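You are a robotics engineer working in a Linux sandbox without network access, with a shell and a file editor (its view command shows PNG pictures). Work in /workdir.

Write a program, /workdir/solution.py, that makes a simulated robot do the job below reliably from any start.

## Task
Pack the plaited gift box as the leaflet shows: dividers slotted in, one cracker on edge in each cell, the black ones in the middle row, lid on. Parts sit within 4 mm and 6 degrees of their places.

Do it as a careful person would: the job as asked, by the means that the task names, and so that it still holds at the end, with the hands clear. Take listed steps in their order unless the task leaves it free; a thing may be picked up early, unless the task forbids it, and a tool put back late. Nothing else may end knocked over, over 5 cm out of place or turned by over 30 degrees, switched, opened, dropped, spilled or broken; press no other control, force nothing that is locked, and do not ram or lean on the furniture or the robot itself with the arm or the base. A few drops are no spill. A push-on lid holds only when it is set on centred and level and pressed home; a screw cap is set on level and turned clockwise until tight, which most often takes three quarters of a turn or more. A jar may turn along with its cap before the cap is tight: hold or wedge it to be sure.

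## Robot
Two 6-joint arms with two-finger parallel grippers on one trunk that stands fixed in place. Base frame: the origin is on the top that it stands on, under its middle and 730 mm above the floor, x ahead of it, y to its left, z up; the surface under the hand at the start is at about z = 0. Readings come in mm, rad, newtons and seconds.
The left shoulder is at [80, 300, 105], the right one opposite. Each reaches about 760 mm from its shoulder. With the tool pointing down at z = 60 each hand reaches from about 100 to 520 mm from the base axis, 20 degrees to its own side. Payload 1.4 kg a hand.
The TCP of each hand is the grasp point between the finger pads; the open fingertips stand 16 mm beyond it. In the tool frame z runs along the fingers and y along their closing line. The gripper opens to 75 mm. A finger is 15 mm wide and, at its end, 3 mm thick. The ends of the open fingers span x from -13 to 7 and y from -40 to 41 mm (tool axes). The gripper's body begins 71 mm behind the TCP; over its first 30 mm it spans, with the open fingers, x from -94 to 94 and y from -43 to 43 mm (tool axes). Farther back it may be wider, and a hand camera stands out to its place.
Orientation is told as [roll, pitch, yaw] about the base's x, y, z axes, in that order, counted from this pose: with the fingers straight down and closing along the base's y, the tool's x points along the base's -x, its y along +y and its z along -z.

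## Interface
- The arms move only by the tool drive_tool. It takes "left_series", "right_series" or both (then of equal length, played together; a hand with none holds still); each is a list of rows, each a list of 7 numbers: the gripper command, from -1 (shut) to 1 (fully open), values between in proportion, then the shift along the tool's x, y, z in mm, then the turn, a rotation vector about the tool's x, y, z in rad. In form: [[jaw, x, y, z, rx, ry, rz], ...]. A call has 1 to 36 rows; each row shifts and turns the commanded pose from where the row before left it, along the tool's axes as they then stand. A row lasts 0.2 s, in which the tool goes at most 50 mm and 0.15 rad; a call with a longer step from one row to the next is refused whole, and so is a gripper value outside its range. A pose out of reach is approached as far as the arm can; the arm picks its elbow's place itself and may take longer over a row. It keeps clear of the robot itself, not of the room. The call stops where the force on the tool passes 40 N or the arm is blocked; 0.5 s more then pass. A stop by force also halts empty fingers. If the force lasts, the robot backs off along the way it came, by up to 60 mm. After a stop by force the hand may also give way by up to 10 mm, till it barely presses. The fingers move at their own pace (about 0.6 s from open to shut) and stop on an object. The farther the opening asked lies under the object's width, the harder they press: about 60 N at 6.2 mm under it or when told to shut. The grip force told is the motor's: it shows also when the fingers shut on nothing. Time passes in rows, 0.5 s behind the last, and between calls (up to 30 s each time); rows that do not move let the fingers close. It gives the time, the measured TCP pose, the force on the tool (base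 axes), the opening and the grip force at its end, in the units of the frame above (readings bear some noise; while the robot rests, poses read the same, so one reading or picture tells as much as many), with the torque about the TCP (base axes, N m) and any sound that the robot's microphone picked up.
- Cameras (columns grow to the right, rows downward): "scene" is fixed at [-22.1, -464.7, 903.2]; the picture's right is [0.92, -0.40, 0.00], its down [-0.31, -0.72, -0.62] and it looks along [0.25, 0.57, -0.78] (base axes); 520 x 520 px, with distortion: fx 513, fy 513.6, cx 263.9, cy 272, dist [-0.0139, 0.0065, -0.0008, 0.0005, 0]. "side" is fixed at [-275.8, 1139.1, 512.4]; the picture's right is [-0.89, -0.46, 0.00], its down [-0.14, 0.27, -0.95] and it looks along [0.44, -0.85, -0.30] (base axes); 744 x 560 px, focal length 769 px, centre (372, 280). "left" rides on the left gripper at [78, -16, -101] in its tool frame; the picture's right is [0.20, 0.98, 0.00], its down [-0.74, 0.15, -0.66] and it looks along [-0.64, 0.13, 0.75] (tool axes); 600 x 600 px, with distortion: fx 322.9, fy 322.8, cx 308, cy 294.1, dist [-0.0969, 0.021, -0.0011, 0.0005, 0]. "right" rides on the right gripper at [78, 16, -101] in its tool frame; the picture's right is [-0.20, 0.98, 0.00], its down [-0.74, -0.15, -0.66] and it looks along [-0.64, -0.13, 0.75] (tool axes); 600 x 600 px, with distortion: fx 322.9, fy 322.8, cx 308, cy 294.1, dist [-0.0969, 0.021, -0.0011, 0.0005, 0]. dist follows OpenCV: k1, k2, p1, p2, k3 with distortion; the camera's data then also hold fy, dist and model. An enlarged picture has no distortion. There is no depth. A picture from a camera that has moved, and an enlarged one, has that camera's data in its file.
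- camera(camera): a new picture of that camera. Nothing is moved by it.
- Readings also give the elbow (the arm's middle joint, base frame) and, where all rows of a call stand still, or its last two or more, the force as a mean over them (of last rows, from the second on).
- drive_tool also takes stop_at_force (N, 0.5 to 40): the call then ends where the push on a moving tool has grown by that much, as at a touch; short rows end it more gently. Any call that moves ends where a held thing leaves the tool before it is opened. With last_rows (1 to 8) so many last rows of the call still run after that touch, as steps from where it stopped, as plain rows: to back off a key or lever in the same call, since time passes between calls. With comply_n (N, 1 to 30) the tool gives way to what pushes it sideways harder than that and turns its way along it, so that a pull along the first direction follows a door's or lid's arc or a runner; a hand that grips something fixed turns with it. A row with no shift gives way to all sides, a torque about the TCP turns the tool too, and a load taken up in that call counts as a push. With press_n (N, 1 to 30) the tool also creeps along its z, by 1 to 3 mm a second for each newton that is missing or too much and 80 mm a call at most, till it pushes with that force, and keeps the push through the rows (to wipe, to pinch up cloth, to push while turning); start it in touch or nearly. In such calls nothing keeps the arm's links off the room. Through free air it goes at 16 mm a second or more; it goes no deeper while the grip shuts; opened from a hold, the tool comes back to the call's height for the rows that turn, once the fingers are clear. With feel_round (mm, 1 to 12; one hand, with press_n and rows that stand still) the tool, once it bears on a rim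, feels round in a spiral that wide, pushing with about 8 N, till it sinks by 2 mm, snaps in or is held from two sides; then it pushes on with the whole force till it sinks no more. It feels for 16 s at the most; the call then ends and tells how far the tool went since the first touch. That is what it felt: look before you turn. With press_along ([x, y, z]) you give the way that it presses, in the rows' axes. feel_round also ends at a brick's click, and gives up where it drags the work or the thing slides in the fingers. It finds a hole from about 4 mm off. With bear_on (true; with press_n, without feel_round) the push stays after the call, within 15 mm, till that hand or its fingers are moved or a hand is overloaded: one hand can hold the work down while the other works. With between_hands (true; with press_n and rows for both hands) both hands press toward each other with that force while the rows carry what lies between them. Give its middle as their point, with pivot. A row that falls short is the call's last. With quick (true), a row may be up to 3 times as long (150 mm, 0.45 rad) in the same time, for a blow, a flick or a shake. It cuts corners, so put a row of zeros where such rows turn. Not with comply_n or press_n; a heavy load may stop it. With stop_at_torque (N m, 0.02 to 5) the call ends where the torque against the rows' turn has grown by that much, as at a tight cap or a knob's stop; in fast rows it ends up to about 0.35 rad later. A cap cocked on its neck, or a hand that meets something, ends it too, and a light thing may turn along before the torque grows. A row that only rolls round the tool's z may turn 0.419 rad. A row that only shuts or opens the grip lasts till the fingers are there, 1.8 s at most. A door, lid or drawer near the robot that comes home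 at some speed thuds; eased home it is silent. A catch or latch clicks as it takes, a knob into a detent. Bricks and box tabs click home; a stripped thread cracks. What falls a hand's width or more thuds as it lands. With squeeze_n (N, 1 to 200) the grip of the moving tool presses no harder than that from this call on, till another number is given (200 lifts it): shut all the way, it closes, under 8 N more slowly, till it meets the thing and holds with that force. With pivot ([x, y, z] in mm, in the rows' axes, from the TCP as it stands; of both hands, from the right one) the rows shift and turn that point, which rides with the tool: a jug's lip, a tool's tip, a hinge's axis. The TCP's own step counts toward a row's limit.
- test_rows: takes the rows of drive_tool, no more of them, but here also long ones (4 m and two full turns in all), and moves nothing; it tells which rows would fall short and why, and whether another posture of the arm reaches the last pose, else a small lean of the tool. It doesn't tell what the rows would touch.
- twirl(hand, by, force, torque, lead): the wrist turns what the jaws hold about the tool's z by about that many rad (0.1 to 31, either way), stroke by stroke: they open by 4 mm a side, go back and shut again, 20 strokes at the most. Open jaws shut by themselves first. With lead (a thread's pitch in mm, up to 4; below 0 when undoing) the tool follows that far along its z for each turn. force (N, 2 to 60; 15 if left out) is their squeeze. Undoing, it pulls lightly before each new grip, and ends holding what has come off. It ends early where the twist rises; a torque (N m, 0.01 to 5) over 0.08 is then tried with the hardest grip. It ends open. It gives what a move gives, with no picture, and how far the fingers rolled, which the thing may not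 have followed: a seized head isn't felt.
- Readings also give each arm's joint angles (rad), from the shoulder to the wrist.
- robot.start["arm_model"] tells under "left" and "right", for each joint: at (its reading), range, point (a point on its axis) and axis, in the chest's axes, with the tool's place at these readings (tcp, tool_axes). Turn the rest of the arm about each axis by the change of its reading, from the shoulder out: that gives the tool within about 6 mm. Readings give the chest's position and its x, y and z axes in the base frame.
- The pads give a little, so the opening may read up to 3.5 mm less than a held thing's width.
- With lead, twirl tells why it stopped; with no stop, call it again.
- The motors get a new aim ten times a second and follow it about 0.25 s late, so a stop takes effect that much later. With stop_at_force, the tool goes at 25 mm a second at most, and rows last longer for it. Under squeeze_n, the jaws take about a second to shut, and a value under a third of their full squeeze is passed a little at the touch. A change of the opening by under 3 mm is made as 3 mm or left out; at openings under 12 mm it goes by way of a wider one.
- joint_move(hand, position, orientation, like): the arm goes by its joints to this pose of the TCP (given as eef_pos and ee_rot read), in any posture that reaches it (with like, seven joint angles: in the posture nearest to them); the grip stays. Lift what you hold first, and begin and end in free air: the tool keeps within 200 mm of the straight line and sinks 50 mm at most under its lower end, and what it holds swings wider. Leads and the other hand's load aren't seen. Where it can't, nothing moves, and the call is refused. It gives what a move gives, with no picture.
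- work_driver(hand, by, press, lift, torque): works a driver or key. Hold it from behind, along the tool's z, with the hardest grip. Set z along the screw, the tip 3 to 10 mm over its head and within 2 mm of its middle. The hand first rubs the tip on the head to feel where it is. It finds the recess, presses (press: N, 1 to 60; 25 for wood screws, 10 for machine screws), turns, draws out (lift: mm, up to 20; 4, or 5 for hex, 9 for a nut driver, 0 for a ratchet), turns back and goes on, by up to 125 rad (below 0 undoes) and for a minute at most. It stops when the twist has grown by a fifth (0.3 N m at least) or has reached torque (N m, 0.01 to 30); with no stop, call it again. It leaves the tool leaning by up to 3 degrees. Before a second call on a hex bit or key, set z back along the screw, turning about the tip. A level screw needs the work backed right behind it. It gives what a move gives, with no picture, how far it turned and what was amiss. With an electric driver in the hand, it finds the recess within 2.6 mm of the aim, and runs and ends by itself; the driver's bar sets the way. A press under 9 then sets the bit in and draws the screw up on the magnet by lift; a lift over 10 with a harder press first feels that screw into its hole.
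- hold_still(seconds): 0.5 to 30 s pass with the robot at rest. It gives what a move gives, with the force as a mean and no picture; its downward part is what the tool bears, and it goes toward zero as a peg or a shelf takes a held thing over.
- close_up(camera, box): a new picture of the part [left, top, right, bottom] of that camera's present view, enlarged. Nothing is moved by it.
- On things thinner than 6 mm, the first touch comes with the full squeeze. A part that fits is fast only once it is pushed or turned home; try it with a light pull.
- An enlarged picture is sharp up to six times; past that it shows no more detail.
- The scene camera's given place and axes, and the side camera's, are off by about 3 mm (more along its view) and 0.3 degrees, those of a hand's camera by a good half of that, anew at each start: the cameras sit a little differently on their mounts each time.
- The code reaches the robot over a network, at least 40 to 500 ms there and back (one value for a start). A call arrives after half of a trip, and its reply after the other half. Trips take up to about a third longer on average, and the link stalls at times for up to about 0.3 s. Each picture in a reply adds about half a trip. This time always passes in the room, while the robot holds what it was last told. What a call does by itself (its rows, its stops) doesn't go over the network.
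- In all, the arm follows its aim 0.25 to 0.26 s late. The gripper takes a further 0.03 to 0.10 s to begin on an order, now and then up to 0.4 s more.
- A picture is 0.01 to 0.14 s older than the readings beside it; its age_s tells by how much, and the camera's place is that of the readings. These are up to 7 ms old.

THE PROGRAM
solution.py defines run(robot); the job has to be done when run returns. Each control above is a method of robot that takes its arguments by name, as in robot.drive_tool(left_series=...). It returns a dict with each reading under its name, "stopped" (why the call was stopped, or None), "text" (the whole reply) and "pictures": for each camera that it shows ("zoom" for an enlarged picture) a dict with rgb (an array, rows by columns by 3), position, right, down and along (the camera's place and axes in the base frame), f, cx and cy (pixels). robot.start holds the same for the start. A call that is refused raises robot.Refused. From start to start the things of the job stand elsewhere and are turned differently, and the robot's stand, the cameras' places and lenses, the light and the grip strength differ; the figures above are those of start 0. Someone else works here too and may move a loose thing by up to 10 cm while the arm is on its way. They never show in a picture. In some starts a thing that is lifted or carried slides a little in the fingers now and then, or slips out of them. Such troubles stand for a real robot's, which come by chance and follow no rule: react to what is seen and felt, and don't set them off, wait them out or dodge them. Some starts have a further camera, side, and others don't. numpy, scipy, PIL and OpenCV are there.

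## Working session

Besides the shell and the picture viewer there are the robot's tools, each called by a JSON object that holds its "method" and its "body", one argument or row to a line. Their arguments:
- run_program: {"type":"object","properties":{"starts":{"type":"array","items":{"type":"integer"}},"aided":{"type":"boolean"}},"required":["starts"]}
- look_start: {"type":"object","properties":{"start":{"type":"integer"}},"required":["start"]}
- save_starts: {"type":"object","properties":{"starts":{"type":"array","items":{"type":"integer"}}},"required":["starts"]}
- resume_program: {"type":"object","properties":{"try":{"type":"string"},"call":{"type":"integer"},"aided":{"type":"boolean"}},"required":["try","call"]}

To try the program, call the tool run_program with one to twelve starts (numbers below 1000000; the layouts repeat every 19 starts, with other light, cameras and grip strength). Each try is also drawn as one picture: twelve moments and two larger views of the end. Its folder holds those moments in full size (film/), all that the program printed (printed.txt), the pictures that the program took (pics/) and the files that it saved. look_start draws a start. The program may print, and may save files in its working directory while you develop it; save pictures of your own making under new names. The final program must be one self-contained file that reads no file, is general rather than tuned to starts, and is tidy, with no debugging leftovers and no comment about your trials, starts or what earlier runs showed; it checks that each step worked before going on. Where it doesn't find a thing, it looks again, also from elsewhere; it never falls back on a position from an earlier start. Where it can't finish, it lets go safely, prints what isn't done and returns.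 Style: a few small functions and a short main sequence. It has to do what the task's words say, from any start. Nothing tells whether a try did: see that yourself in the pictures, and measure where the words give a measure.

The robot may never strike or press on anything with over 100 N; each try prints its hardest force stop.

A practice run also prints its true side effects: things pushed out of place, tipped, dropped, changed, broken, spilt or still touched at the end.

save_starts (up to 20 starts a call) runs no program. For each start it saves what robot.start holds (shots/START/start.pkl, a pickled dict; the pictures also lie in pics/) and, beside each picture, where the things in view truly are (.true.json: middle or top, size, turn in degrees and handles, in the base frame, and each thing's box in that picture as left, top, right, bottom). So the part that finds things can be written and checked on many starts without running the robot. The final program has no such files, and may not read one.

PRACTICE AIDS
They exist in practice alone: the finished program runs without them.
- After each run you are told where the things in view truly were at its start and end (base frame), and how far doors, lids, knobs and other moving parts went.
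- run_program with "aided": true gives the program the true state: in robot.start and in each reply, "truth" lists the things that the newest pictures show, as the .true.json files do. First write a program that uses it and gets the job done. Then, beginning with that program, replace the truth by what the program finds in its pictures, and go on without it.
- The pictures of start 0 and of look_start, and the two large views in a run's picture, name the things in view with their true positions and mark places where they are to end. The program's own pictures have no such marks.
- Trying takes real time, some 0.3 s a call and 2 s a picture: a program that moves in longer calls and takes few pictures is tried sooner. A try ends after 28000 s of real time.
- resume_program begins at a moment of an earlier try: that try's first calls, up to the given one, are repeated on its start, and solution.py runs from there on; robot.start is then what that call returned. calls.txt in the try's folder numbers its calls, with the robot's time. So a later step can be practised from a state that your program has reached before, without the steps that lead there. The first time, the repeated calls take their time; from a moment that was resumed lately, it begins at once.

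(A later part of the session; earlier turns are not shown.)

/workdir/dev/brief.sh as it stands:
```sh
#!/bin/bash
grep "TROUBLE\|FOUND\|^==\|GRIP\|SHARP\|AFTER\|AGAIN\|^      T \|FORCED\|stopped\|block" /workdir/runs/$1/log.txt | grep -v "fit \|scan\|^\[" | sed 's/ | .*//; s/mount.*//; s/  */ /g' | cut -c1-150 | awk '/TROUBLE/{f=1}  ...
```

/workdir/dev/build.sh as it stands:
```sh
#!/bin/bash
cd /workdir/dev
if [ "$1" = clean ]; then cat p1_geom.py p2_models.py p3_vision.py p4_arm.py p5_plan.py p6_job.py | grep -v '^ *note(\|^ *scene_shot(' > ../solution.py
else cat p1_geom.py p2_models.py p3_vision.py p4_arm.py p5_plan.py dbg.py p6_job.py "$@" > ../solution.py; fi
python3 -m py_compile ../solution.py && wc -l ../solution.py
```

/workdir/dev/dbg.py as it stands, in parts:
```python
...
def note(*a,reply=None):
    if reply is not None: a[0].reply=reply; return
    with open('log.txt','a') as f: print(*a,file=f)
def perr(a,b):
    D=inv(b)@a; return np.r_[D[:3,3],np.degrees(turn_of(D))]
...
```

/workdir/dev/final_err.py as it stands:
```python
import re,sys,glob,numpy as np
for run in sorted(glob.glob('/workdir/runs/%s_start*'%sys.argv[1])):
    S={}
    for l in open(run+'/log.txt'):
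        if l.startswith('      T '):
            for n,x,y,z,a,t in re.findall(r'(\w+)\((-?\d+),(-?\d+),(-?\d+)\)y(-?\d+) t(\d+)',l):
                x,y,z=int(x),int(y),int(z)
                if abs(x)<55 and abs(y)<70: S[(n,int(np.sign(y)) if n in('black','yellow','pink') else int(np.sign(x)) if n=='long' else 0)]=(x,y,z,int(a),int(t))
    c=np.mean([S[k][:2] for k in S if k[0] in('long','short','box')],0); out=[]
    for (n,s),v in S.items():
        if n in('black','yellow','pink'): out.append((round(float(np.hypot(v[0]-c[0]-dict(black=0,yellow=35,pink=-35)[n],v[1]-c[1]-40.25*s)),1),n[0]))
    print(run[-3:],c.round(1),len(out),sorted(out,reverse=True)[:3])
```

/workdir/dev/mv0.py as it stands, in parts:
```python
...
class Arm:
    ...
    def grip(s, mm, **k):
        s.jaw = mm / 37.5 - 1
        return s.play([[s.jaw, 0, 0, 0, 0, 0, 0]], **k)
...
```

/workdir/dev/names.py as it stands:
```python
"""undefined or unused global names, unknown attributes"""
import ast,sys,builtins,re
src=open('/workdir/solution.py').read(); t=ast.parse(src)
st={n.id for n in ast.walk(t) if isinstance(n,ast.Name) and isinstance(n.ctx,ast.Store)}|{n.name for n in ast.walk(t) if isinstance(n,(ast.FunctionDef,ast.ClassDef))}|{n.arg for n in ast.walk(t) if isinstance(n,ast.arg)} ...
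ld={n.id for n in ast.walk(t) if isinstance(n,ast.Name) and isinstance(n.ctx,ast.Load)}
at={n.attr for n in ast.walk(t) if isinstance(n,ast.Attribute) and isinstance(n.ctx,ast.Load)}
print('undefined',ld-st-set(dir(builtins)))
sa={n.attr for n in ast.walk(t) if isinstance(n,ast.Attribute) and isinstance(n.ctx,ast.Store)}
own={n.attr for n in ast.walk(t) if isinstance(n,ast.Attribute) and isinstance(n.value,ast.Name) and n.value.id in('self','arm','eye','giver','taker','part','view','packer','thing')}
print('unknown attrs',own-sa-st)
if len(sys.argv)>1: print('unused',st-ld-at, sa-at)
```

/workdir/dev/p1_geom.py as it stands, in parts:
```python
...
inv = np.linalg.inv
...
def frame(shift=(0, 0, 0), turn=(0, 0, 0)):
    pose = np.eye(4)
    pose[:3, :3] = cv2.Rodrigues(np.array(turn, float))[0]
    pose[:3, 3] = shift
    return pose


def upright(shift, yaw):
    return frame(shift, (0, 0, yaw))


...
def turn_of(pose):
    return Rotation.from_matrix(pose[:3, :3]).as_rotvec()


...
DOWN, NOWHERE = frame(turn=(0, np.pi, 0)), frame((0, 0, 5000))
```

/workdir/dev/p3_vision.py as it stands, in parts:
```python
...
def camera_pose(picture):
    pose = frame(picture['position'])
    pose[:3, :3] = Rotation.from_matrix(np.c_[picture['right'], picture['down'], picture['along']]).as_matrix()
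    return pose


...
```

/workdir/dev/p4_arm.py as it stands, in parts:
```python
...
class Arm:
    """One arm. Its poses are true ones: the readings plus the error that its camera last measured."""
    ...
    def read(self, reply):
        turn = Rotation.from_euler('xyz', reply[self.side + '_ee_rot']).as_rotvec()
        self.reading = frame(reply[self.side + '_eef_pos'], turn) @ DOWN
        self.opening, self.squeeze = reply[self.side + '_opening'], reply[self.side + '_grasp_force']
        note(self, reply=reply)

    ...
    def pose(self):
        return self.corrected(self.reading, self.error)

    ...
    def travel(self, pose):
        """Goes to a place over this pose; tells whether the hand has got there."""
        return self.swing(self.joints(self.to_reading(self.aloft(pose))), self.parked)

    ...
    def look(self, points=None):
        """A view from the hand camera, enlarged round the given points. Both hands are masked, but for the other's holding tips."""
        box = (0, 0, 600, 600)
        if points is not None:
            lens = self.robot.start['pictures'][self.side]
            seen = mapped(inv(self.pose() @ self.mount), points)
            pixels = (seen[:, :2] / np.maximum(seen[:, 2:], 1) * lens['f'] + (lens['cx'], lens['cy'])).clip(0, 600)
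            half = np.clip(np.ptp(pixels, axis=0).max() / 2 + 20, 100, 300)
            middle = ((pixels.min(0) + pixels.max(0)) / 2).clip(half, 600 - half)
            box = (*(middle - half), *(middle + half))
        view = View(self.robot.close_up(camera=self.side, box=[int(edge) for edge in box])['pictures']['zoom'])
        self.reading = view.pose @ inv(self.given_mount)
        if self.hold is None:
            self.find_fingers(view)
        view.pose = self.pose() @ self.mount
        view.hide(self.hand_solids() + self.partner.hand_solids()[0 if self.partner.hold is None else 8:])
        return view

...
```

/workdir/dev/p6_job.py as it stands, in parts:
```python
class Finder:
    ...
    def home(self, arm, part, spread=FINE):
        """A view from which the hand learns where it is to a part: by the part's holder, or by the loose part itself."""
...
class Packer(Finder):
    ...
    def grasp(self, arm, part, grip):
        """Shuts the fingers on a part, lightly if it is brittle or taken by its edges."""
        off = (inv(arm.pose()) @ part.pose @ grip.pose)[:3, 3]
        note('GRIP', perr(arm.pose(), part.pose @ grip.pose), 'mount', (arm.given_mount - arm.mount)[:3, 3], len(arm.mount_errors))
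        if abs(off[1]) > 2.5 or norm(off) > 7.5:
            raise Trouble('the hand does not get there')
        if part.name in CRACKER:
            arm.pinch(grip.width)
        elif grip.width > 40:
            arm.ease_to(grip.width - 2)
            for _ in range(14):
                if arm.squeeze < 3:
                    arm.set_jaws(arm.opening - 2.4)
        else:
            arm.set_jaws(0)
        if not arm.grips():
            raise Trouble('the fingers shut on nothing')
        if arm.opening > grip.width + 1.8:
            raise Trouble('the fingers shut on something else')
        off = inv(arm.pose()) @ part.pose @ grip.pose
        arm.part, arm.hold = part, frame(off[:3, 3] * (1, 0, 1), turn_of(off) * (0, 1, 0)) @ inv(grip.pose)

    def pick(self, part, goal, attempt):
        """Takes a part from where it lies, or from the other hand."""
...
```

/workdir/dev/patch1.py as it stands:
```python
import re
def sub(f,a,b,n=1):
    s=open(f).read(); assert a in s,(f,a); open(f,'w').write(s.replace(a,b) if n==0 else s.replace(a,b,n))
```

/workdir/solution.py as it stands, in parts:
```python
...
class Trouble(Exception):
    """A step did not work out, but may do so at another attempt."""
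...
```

```bash
cd /workdir/dev; cat > x_mount.py <<'EOF'


def run(robot):
    arms = [Arm(robot, 'left'), Arm(robot, 'right')]
    arms[0].partner, arms[1].partner = arms[::-1]
    for arm in arms:
        print(arm.side, 'start', arm.given_mount[:3, 3].round(2))
        for turn, tilt in ((0, 0), (1.57, 0), (-1.57, 0), (-1.57, 0.4)):
            arm.travel(upright((330, arm.base[1], 200), turn) @ frame(turn=(0, -tilt, 0)) @ DOWN)
            before = arm.reading
            for _ in range(2):
                reply = robot.close_up(camera=arm.side, box=[100, 100, 500, 500])
                has = arm.side + '_eef_pos' in reply
                if has:
                    arm.read(reply)
                cam = camera_pose(reply['pictures']['zoom'])
                m = inv(arm.reading) @ cam
                print('  ', turn, tilt, has, m[:3, 3].round(2), np.degrees(turn_of(m)).round(2), 'base', (cam @ inv(arm.given_mount) - arm.reading)[:3, 3].round(2), 'crept', (arm.reading - before)[:3, 3].round(2))
EOF
cd /workdir; dev/build.sh x_mount.py
```

```text
1616 ../solution.py
```

{"method": "run_program", "body": {
  "starts": [402]
}}

```text
start 402: the program ran to its end; ended at 35 s after 24 calls; force stops 0; side effects: none; picture: runs/073_start402/film.png
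truly, at the start (base frame, mm): plaited lid middle [450.0, -299.0, 36.0], turned 100.0 degrees; long cream divider middle [464.0, 75.0, 27.0], turned -98.0 degrees; long cream divider middle [501.0, 70.0, 27.0], turned -98.0 degrees; short brown divider middle [426.0, 80.0, 27.0], turned -98.0 degrees; black fried cracker middle [134.0, 79.0, 38.0], turned -60.0 degrees; yellow fried cracker middle [183.0, 106.0, 38.0], turned -60.0 degrees; pink fried cracker middle [231.0, 134.0, 38.0], turned -60.0 degrees; pink fried cracker middle [198.0, -308.0, 38.0], turned -110.0 degrees; black fried cracker middle [251.0, -327.0, 38.0], turned -110.0 degrees; yellow fried cracker middle [304.0, -346.0, 38.0], turned -110.0 degrees; clear lid middle [445.0, 340.0, 13.0], turned -90.0 degrees; orange crank wheel middle [308.0, 295.0, 23.0], turned -90.0 degrees; white gear middle [320.0, 390.0, 6.0], turned -90.0 degrees; cooling stand middle [251.0, -327.0, 17.0], turned -110.0 degrees; brass bush middle [235.0, 320.0, 5.0], turned -90.0 degrees; red rubber pad middle [245.0, 395.0, 5.0], turned -90.0 degrees
truly, at the end (base frame, mm): plaited lid middle [450.0, -299.0, 36.0], turned 100.0 degrees; long cream divider middle [464.0, 75.0, 27.0], turned -98.0 degrees; long cream divider middle [501.0, 70.0, 27.0], turned -98.0 degrees; short brown divider middle [426.0, 80.0, 27.0], turned -98.0 degrees; black fried cracker middle [134.0, 79.0, 38.0], turned -60.0 degrees; yellow fried cracker middle [183.0, 106.0, 38.0], turned -60.0 degrees; pink fried cracker middle [231.0, 134.0, 38.0], turned -60.0 degrees; pink fried cracker middle [198.0, -308.0, 38.0], turned -110.0 degrees; black fried cracker middle [251.0, -327.0, 38.0], turned -110.0 degrees; yellow fried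 cracker middle [304.0, -346.0, 38.0], turned -110.0 degrees; orange crank wheel middle [308.0, 295.0, 23.0], turned -90.0 degrees; white gear middle [320.0, 390.0, 6.0], turned -90.0 degrees; cooling stand middle [251.0, -327.0, 17.0], turned -110.0 degrees; brass bush middle [235.0, 320.0, 5.0], turned -90.0 degrees; clear lid middle [445.0, 340.0, 13.0], turned -90.0 degrees; red rubber pad middle [245.0, 395.0, 5.0], turned -90.0 degrees
left start [  76.5  -15.4 -101.1]
   0 0 False [  76.5  -15.6 -100.7] [-34.4 -27.9  74.7] base [ 0.1 -0.2 -0.3] crept [0. 0. 0.]
   0 0 False [  76.4  -15.6 -100.7] [-34.4 -27.9  74.7] base [ 0.2 -0.2 -0.3] crept [0. 0. 0.]
   1.57 0 False [  76.5  -16.8 -100.8] [-34.4 -27.9  74.7] base [1.4 0.1 0. ] crept [0. 0. 0.]
   1.57 0 False [  76.6  -16.9 -100.8] [-34.4 -27.9  74.7] base [ 1.6 -0.   0. ] crept [0. 0. 0.]
   -1.57 0 False [  78.6  -14.9 -101. ] [-34.3 -28.   74.6] base [ 0.4  2.  -0.1] crept [0. 0. 0.]
   -1.57 0 False [  78.6  -14.9 -101. ] [-34.3 -28.   74.6] base [ 0.4  2.  -0.1] crept [0. 0. 0.]
   -1.57 0.4 False [  78.1  -14.8 -101.2] [-34.5 -28.   74.7] base [ 0.6  1.4 -0. ] crept [0. 0. 0.]
   -1.57 0.4 False [  78.2  -14.8 -101.2] [-34.4 -28.   74.7] base [ 0.6  1.4 -0.2] crept [0. 0. 0.]
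right start [  79.2   15.9 -100.9]
   0 0 False [  78.9   15.8 -101.2] [-29.5 -36.1  96.8] base [0.2 0.  0.3] crept [0. 0. 0.]
   0 0 False [  78.8   15.9 -101.2] [-29.5 -36.2  96.8] base [0.3 0.1 0.3] crept [0. 0. 0.]
   1.57 0 False [  77.3   17.1 -101.4] [-29.5 -36.2  96.8] base [-1.4  1.9  0.3] crept [0. 0. 0.]
   1.57 0 False [  77.4   17.1 -101.4] [-29.5 -36.2  96.8] base [-1.4  1.8  0.3] crept [0. 0. 0.]
   -1.57 0 False [  77.3   15.1 -101.1] [-29.5 -36.3  96.8] base [-0.9 -2.   0.2] crept [0. 0. 0.]
   -1.57 0 False [  77.4   15.1 -101. ] [-29.5 -36.3  96.7] base [-0.9 -2.   0.1] crept [0. 0. 0.]
   -1.57 0.4 False [  77.5   15.  -101. ] [-29.5 -36.3  96.8] base [-1.2 -1.6  0.6] crept [0. 0. 0.]
   -1.57 0.4 False [  78.1   14.8 -101.5] [-29.5 -36.2  96.8] base [-1.3 -0.8  0.8] crept [0. 0. 0.]
```

```bash
cd /workdir/dev; cat > /tmp/p.py <<'EOF'
from patch1 import sub
sub('p4_arm.py', "        self.reading = view.pose @ inv(self.given_mount)\n", "")
sub('p6_job.py', """            raise Trouble('the fingers shut on something else')
        off = inv(arm.pose()) @ part.pose @ grip.pose
""", """            raise Trouble('the fingers shut on something else')
        self.home(arm, part)
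        off = inv(arm.pose()) @ part.pose @ grip.pose
        note('HELD', perr(arm.pose(), part.pose @ grip.pose))
""")
sub('p6_job.py', '''"""Shuts the fingers on a part, lightly if it is brittle or taken by its edges."""''',
 '''"""Shuts the fingers on a part, lightly if it is brittle or taken by its edges, and looks how they hold it."""''')
EOF
PYTHONPATH=. python3 /tmp/p.py
cd /workdir; dev/build.sh; python3 dev/names.py u; grep -n 'given_mount' solution.py; rm -f runs/072_*/pics/*[1-4]_zoom.png.none; du -sh runs/072_start431
```

```text
1599 ../solution.py
undefined set()
unknown attrs {'args'}
unused {None, 'truth', '_tm', '_ROBOT', '__getattr__', '_', '__str__', 'run'} {'quiet'}
596:        self.mount = self.given_mount = inv(self.reading) @ camera_pose(robot.start['pictures'][side])
798:        view.pose = self.given_mount
803:        self.mount = frame(-np.median(errors[errors[:, 0] >= 0.7 * errors[:, 0].max(), 1:], axis=0)) @ self.given_mount
1371:        note('GRIP', perr(arm.pose(), part.pose @ grip.pose), 'mount', (arm.given_mount - arm.mount)[:3, 3], len(arm.mount_errors))
185M	runs/072_start431
```

{"method": "run_program", "body": {
  "starts": [340,402,321,124,431,409,405,327],
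  "aided": true
}}

```text
start 340: the program ran to its end; ended at 1222 s after 895 calls; force stops 0; side effects: none; picture: runs/074_start340/film.png
truly, at the start (base frame, mm): plaited lid middle [441.0, -96.0, 36.0], turned -96.0 degrees; long cream divider middle [449.0, 204.0, 27.0], turned -99.0 degrees; long cream divider middle [486.0, 199.0, 27.0], turned -99.0 degrees; short brown divider middle [411.0, 210.0, 27.0], turned -99.0 degrees; black fried cracker middle [180.0, 247.0, 38.0], turned -93.0 degrees; yellow fried cracker middle [236.0, 244.0, 38.0], turned -93.0 degrees; pink fried cracker middle [292.0, 241.0, 38.0], turned -93.0 degrees; pink fried cracker middle [173.0, -175.0, 38.0], turned -93.0 degrees; black fried cracker middle [228.0, -178.0, 38.0], turned -93.0 degrees; yellow fried cracker middle [284.0, -181.0, 38.0], turned -93.0 degrees; slotted block middle [449.0, 204.0, 9.0], turned -99.0 degrees; orange crank wheel middle [308.0, 395.0, 23.0], turned -90.0 degrees; clear lid middle [445.0, 440.0, 13.0], turned -90.0 degrees; cooling stand middle [236.0, 244.0, 17.0], turned -93.0 degrees; brass bush middle [235.0, 420.0, 5.0], turned -90.0 degrees; cooling stand middle [228.0, -178.0, 17.0], turned -93.0 degrees
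truly, at the end (base frame, mm): plaited lid middle [292.0, 18.0, 78.0], turned -90.0 degrees; long cream divider middle [309.0, 19.0, 32.0], turned -90.0 degrees; long cream divider middle [273.0, 19.0, 32.0], turned -90.0 degrees; short brown divider middle [291.0, 19.0, 32.0], turned 0.0 degrees; black fried cracker middle [290.0, 59.0, 44.0], turned -90.0 degrees; yellow fried cracker middle [327.0, 60.0, 44.0], turned -90.0 degrees; pink fried cracker middle [256.0, 59.0, 44.0], turned -90.0 degrees; pink fried cracker middle [257.0, -21.0, 44.0], turned -90.0 degrees; black fried cracker middle [292.0, -20.0, 44.0], turned -91.0 degrees; yellow fried cracker middle [327.0, -21.0, 44.0], turned -91.0 degrees

start 402: the program ran to its end; ended at 1296 s after 939 calls; force stops 0; side effects: none; picture: runs/074_start402/film.png
truly, at the start (base frame, mm): plaited lid middle [450.0, -299.0, 36.0], turned 100.0 degrees; long cream divider middle [464.0, 75.0, 27.0], turned -98.0 degrees; long cream divider middle [501.0, 70.0, 27.0], turned -98.0 degrees; short brown divider middle [426.0, 80.0, 27.0], turned -98.0 degrees; black fried cracker middle [134.0, 79.0, 38.0], turned -60.0 degrees; yellow fried cracker middle [183.0, 106.0, 38.0], turned -60.0 degrees; pink fried cracker middle [231.0, 134.0, 38.0], turned -60.0 degrees; pink fried cracker middle [198.0, -308.0, 38.0], turned -110.0 degrees; black fried cracker middle [251.0, -327.0, 38.0], turned -110.0 degrees; yellow fried cracker middle [304.0, -346.0, 38.0], turned -110.0 degrees; clear lid middle [445.0, 340.0, 13.0], turned -90.0 degrees; orange crank wheel middle [308.0, 295.0, 23.0], turned -90.0 degrees; white gear middle [320.0, 390.0, 6.0], turned -90.0 degrees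; cooling stand middle [251.0, -327.0, 17.0], turned -110.0 degrees; brass bush middle [235.0, 320.0, 5.0], turned -90.0 degrees; red rubber pad middle [245.0, 395.0, 5.0], turned -90.0 degrees
truly, at the end (base frame, mm): plaited lid middle [289.0, -80.0, 78.0], turned -90.0 degrees; long cream divider middle [307.0, -80.0, 32.0], turned -90.0 degrees; long cream divider middle [272.0, -80.0, 32.0], turned -90.0 degrees; short brown divider middle [290.0, -79.0, 32.0], turned 1.0 degrees; black fried cracker middle [290.0, -41.0, 43.0], turned -90.0 degrees; yellow fried cracker middle [324.0, -39.0, 44.0], turned -89.0 degrees; pink fried cracker middle [257.0, -40.0, 43.0], turned -89.0 degrees; pink fried cracker middle [255.0, -122.0, 44.0], turned -90.0 degrees; black fried cracker middle [292.0, -121.0, 44.0], turned -90.0 degrees; yellow fried cracker middle [324.0, -121.0, 44.0], turned 91.0 degrees

start 321: the program ran to its end; ended at 1382 s after 857 calls; force stops 0; side effects: none; picture: runs/074_start321/film.png
truly, at the start (base frame, mm): plaited lid middle [441.0, -96.0, 36.0], turned -96.0 degrees; long cream divider middle [449.0, 204.0, 27.0], turned -99.0 degrees; long cream divider middle [486.0, 199.0, 27.0], turned -99.0 degrees; short brown divider middle [411.0, 210.0, 27.0], turned -99.0 degrees; black fried cracker middle [180.0, 247.0, 38.0], turned -93.0 degrees; yellow fried cracker middle [236.0, 244.0, 38.0], turned -93.0 degrees; pink fried cracker middle [292.0, 241.0, 38.0], turned -93.0 degrees; pink fried cracker middle [173.0, -175.0, 38.0], turned -93.0 degrees; black fried cracker middle [228.0, -178.0, 38.0], turned -93.0 degrees; yellow fried cracker middle [284.0, -181.0, 38.0], turned -93.0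 degrees; slotted block middle [449.0, 204.0, 9.0], turned -99.0 degrees; orange crank wheel middle [308.0, 395.0, 23.0], turned -90.0 degrees; clear lid middle [445.0, 440.0, 13.0], turned -90.0 degrees; cooling stand middle [236.0, 244.0, 17.0], turned -93.0 degrees; brass bush middle [235.0, 420.0, 5.0], turned -90.0 degrees; cooling stand middle [228.0, -178.0, 17.0], turned -93.0 degrees
truly, at the end (base frame, mm): plaited lid middle [291.0, 18.0, 78.0], turned -90.0 degrees; long cream divider middle [309.0, 18.0, 32.0], turned -90.0 degrees; long cream divider middle [274.0, 18.0, 32.0], turned -90.0 degrees; short brown divider middle [291.0, 17.0, 32.0], turned 0.0 degrees; yellow fried cracker middle [327.0, 59.0, 44.0], turned -90.0 degrees; pink fried cracker middle [256.0, 59.0, 44.0], turned -90.0 degrees; pink fried cracker middle [258.0, -21.0, 44.0], turned -90.0 degrees; black fried cracker middle [291.0, -21.0, 44.0], turned -90.0 degrees; yellow fried cracker middle [327.0, -21.0, 44.0], turned -90.0 degrees

start 124: the program ran to its end; ended at 1172 s after 835 calls; force stops 0; side effects: none; picture: runs/074_start124/film.png
truly, at the start (base frame, mm): plaited lid middle [446.0, -217.0, 36.0], turned -96.0 degrees; long cream divider middle [459.0, 114.0, 27.0], turned -80.0 degrees; long cream divider middle [496.0, 121.0, 27.0], turned -80.0 degrees; short brown divider middle [421.0, 108.0, 27.0], turned -80.0 degrees; black fried cracker middle [139.0, 152.0, 38.0], turned -58.0 degrees; yellow fried cracker middle [186.0, 182.0, 38.0], turned -58.0 degrees; pink fried cracker middle [234.0, 212.0, 38.0], turned -58.0 degrees; pink fried cracker middle [180.0, -187.0, 38.0], turned -120.0 degrees; black fried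 cracker middle [229.0, -215.0, 38.0], turned -120.0 degrees; yellow fried cracker middle [277.0, -243.0, 38.0], turned -120.0 degrees; orange crank wheel middle [308.0, 345.0, 23.0], turned -90.0 degrees; clear lid middle [445.0, 390.0, 13.0], turned -90.0 degrees; white gear middle [320.0, 440.0, 6.0], turned -90.0 degrees; brass bush middle [235.0, 370.0, 5.0], turned -90.0 degrees; cooling stand middle [229.0, -215.0, 17.0], turned -120.0 degrees; slotted block middle [459.0, 114.0, 9.0], turned -80.0 degrees
truly, at the end (base frame, mm): plaited lid middle [291.0, -32.0, 78.0], turned -90.0 degrees; long cream divider middle [308.0, -31.0, 32.0], turned -90.0 degrees; long cream divider middle [273.0, -32.0, 32.0], turned -90.0 degrees; short brown divider middle [290.0, -32.0, 32.0], turned 0.0 degrees; black fried cracker middle [291.0, 10.0, 44.0], turned -90.0 degrees; yellow fried cracker middle [325.0, 9.0, 44.0], turned -90.0 degrees; pink fried cracker middle [255.0, 9.0, 44.0], turned -90.0 degrees; black fried cracker middle [291.0, -70.0, 44.0], turned -90.0 degrees; yellow fried cracker middle [326.0, -70.0, 44.0], turned -90.0 degrees

start 431: the program ran to its end; ended at 1214 s after 880 calls; force stops 0; side effects: none; picture: runs/074_start431/film.png
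truly, at the start (base frame, mm): plaited lid middle [453.0, -162.0, 36.0], turned -99.0 degrees; long cream divider middle [444.0, 61.0, 27.0], turned -94.0 degrees; long cream divider middle [482.0, 58.0, 27.0], turned -94.0 degrees; short brown divider middle [406.0, 64.0, 27.0], turned -94.0 degrees; black fried cracker middle [225.0, 144.0, 38.0], turned -95.0 degrees; yellow fried cracker middle [281.0, 139.0, 38.0], turned -95.0 degrees; pink fried cracker middle [337.0, 135.0, 38.0], turned -95.0 degrees; pink fried cracker middle [202.0, -291.0, 38.0], turned -121.0 degrees; black fried cracker middle [250.0, -320.0, 38.0], turned -121.0 degrees; yellow fried cracker middle [298.0, -349.0, 38.0], turned -121.0 degrees; clear lid middle [445.0, 340.0, 13.0], turned -90.0 degrees; orange crank wheel middle [308.0, 295.0, 23.0], turned -90.0 degrees; white gear middle [320.0, 390.0, 6.0], turned -90.0 degrees; cooling stand middle [250.0, -320.0, 17.0], turned -121.0 degrees; brass bush middle [235.0, 320.0, 5.0], turned -90.0 degrees; red rubber pad middle [245.0, 395.0, 5.0], turned -90.0 degrees
truly, at the end (base frame, mm): plaited lid middle [292.0, -81.0, 78.0], turned -90.0 degrees; long cream divider middle [309.0, -82.0, 32.0], turned -90.0 degrees; long cream divider middle [274.0, -82.0, 32.0], turned -90.0 degrees; short brown divider middle [292.0, -82.0, 32.0], turned 0.0 degrees; black fried cracker middle [292.0, -42.0, 43.0], turned -90.0 degrees; yellow fried cracker middle [327.0, -42.0, 43.0], turned -90.0 degrees; pink fried cracker middle [256.0, -41.0, 44.0], turned -90.0 degrees; pink fried cracker middle [256.0, -121.0, 43.0], turned -90.0 degrees; black fried cracker middle [290.0, -120.0, 43.0], turned -90.0 degrees; yellow fried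 cracker middle [326.0, -121.0, 44.0], turned -90.0 degrees

start 409: the program ran to its end; ended at 1580 s after 901 calls; force stops 0; side effects: none; picture: runs/074_start409/film.png
truly, at the start (base frame, mm): plaited lid middle [446.0, -217.0, 36.0], turned -96.0 degrees; long cream divider middle [459.0, 114.0, 27.0], turned -80.0 degrees; long cream divider middle [496.0, 121.0, 27.0], turned -80.0 degrees; short brown divider middle [421.0, 108.0, 27.0], turned -80.0 degrees; black fried cracker middle [139.0, 152.0, 38.0], turned -58.0 degrees; yellow fried cracker middle [186.0, 182.0, 38.0], turned -58.0 degrees; pink fried cracker middle [234.0, 212.0, 38.0], turned -58.0 degrees; pink fried cracker middle [180.0, -187.0, 38.0], turned -120.0 degrees; black fried cracker middle [229.0, -215.0, 38.0], turned -120.0 degrees; yellow fried cracker middle [277.0, -243.0, 38.0], turned -120.0 degrees; orange crank wheel middle [308.0, 345.0, 23.0], turned -90.0 degrees; clear lid middle [445.0, 390.0, 13.0], turned -90.0 degrees; white gear middle [320.0, 440.0, 6.0], turned -90.0 degrees; brass bush middle [235.0, 370.0, 5.0], turned -90.0 degrees; cooling stand middle [229.0, -215.0, 17.0], turned -120.0 degrees; slotted block middle [459.0, 114.0, 9.0], turned -80.0 degrees
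truly, at the end (base frame, mm): plaited lid middle [290.0, -32.0, 78.0], turned -90.0 degrees; long cream divider middle [307.0, -31.0, 32.0], turned -90.0 degrees; long cream divider middle [272.0, -31.0, 32.0], turned -90.0 degrees; short brown divider middle [290.0, -31.0, 32.0], turned 0.0 degrees; black fried cracker middle [291.0, 10.0, 44.0], turned -90.0 degrees; yellow fried cracker middle [324.0, 10.0, 44.0], turned -90.0 degrees; pink fried cracker middle [255.0, 8.0, 44.0], turned -90.0 degrees; black fried cracker middle [289.0, -72.0, 44.0], turned -90.0 degrees; yellow fried cracker middle [324.0, -70.0, 43.0], turned -90.0 degrees
Trouble with the yellow part: it slips out of the fingers.

start 405: the program ran to its end; ended at 1024 s after 823 calls; force stops 0; side effects: none; picture: runs/074_start405/film.png
truly, at the start (base frame, mm): plaited lid middle [431.0, -603.0, 36.0], turned -64.0 degrees; long cream divider middle [453.0, -160.0, 27.0], turned -121.0 degrees; long cream divider middle [486.0, -179.0, 27.0], turned -121.0 degrees; short brown divider middle [421.0, -140.0, 27.0], turned -121.0 degrees; black fried cracker middle [166.0, -141.0, 38.0], turned -97.0 degrees; yellow fried cracker middle [222.0, -148.0, 38.0], turned -97.0 degrees; pink fried cracker middle [277.0, -155.0, 38.0], turned -97.0 degrees; pink fried cracker middle [165.0, -576.0, 38.0], turned -121.0 degrees; black fried cracker middle [213.0, -605.0, 38.0], turned -121.0 degrees; yellow fried cracker middle [261.0, -633.0, 38.0], turned -121.0 degrees; blue gear bridge middle [405.0, 311.0, 19.0], turned -90.0 degrees; spinner base middle [295.0, 311.0, 77.0], turned -90.0 degrees; green axle cap middle [480.0, 240.0, 9.0], turned -90.0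 degrees; plaited gift box middle [290.0, -380.0, 32.0], turned -90.0 degrees; small yellow gear middle [485.0, 170.0, 12.0], turned -90.0 degrees; slotted block middle [453.0, -160.0, 9.0], turned -121.0 degrees
truly, at the end (base frame, mm): plaited lid middle [292.0, -381.0, 78.0], turned -90.0 degrees; long cream divider middle [309.0, -381.0, 32.0], turned 90.0 degrees; long cream divider middle [274.0, -380.0, 32.0], turned 90.0 degrees; short brown divider middle [291.0, -380.0, 32.0], turned -180.0 degrees; black fried cracker middle [290.0, -339.0, 44.0], turned 90.0 degrees; yellow fried cracker middle [326.0, -339.0, 44.0], turned 90.0 degrees; pink fried cracker middle [255.0, -340.0, 44.0], turned 90.0 degrees; pink fried cracker middle [256.0, -421.0, 44.0], turned -90.0 degrees; black fried cracker middle [291.0, -420.0, 44.0], turned -90.0 degrees; yellow fried cracker middle [325.0, -420.0, 44.0], turned -90.0 degrees

start 327: the program ran to its end; ended at 1479 s after 899 calls; force stops 0; side effects: none; picture: runs/074_start327/film.png
truly, at the start (base frame, mm): plaited lid middle [468.0, -190.0, 36.0], turned -91.0 degrees; long cream divider middle [449.0, 171.0, 27.0], turned -76.0 degrees; long cream divider middle [486.0, 180.0, 27.0], turned -76.0 degrees; short brown divider middle [412.0, 162.0, 27.0], turned -76.0 degrees; black fried cracker middle [146.0, 217.0, 38.0], turned -103.0 degrees; yellow fried cracker middle [201.0, 205.0, 38.0], turned -103.0 degrees; pink fried cracker middle [256.0, 192.0, 38.0], turned -103.0 degrees; pink fried cracker middle [249.0, -229.0, 38.0], turned -71.0 degrees; black fried cracker middle [302.0, -211.0, 38.0], turned -71.0 degrees; yellow fried cracker middle [355.0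, -193.0, 38.0], turned -71.0 degrees; orange crank wheel middle [308.0, 395.0, 23.0], turned -90.0 degrees; cooling stand middle [302.0, -211.0, 17.0], turned -71.0 degrees; slotted block middle [449.0, 171.0, 9.0], turned -76.0 degrees; clear lid middle [445.0, 440.0, 13.0], turned -90.0 degrees; brass bush middle [235.0, 420.0, 5.0], turned -90.0 degrees; white gear middle [320.0, 490.0, 6.0], turned -90.0 degrees
truly, at the end (base frame, mm): plaited lid middle [291.0, 18.0, 78.0], turned -90.0 degrees; long cream divider middle [308.0, 19.0, 32.0], turned -90.0 degrees; long cream divider middle [273.0, 18.0, 32.0], turned -90.0 degrees; short brown divider middle [291.0, 19.0, 32.0], turned 0.0 degrees; black fried cracker middle [291.0, 59.0, 44.0], turned -90.0 degrees; yellow fried cracker middle [325.0, 58.0, 44.0], turned -90.0 degrees; pink fried cracker middle [255.0, 58.0, 44.0], turned -90.0 degrees; pink fried cracker middle [255.0, -21.0, 44.0], turned -90.0 degrees; black fried cracker middle [291.0, -21.0, 44.0], turned 90.0 degrees; yellow fried cracker middle [326.0, -22.0, 44.0], turned 90.0 degrees
Trouble with the black part: the hand is held up.
```

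```bash
cd /workdir; ls dev; cat dev/build.sh; python3 dev/final_err.py 074; dev/brief.sh runs/074_start327 80
```

```text
an1.py
an10.py
an11.py
an12.py
an13.py
an14.py
an15.py
an16.py
an17.py
an18.py
an2.py
an20.py
an21.py
an22.py
an23.py
an24.py
an25.py
an26.py
an27.py
an28.py
an29.py
an3.py
an30.py
an31.py
an4.py
an5.py
an6.py
an7.py
an8.py
an9.py
b1.py
b2.py
b3.py
b4.py
bench.py
brief.sh
build.sh
c4.pkl
c5.pkl
clean_066.py
clean_072.py
dbg.py
drops.py
ex1.py
ex2.py
ex3.py
ex4.py
ex5.py
ex6.py
exp1.py
f1.py
f2.py
f3.py
f4.py
f5.py
f6.py
f7.py
feas.py
final_err.py
fing.pkl
fit0.py
fit1.py
gt.pkl
kin.py
layouts.py
mk_put.py
models0.py
mont.py
mv0.py
names.py
o0
o1
old1
old2
old3
old4
old5
old6
old7
old8
p1_geom.py
p2_models.py
p3_vision.py
p4_arm.py
p5_plan.py
p6_job.py
patch1.py
ref006.pkl
rep.py
res.py
sv.py
sv2.py
t1.py
t10.py
t11.py
t12.py
t13.py
t14.py
t15.py
t16.py
t17.py
t18.py
t19.py
t2.py
t20.py
t3.py
t4.py
t5.py
t6.py
t7.py
t8.py
t9.py
t_drag.py
t_fing.py
t_gauge.py
t_gauge2.py
t_hold.py
t_lid.py
t_loc.py
t_one.py
t_put.py
t_put2.py
t_ring.py
t_ring2.py
t_slant.py
t_up.py
t_up2.py
vt.py
x_collect.py
x_collect2.py
x_drop.py
x_loc.py
x_mount.py
x_pinch.py
#!/bin/bash
cd /workdir/dev
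if [ "$1" = clean ]; then cat p1_geom.py p2_models.py p3_vision.py p4_arm.py p5_plan.py p6_job.py | grep -v '^ *note(\|^ *scene_shot(' > ../solution.py
else cat p1_geom.py p2_models.py p3_vision.py p4_arm.py p5_plan.py dbg.py p6_job.py "$@" > ../solution.py; fi
python3 -m py_compile ../solution.py && wc -l ../solution.py
124 [ 0.2 -1.5] 6 [(1.9, 'y'), (1.9, 'b'), (1.5, 'b')]
321 [ 1.2 -2. ] 6 [(2.2, 'p'), (1.5, 'y'), (1.3, 'b')]
327 [ 0.5 -1.2] 6 [(1.1, 'y'), (1.1, 'p'), (0.7, 'y')]
340 [ 1. -1.] 6 [(1.6, 'b'), (1.2, 'y'), (1.0, 'y')]
402 [-0.2  0. ] 6 [(2.4, 'b'), (2.3, 'p'), (1.8, 'p')]
405 [ 1.2 -0.2] 6 [(1.6, 'b'), (1.3, 'y'), (1.2, 'p')]
409 [-0.5 -1. ] 6 [(1.7, 'b'), (1.3, 'y'), (1.3, 'p')]
431 [ 1.5 -1.8] 6 [(2.5, 'b'), (1.1, 'y'), (1.1, 'p')]grep: /workdir/runs/runs/074_start327/log.txt: No such file or directory
```

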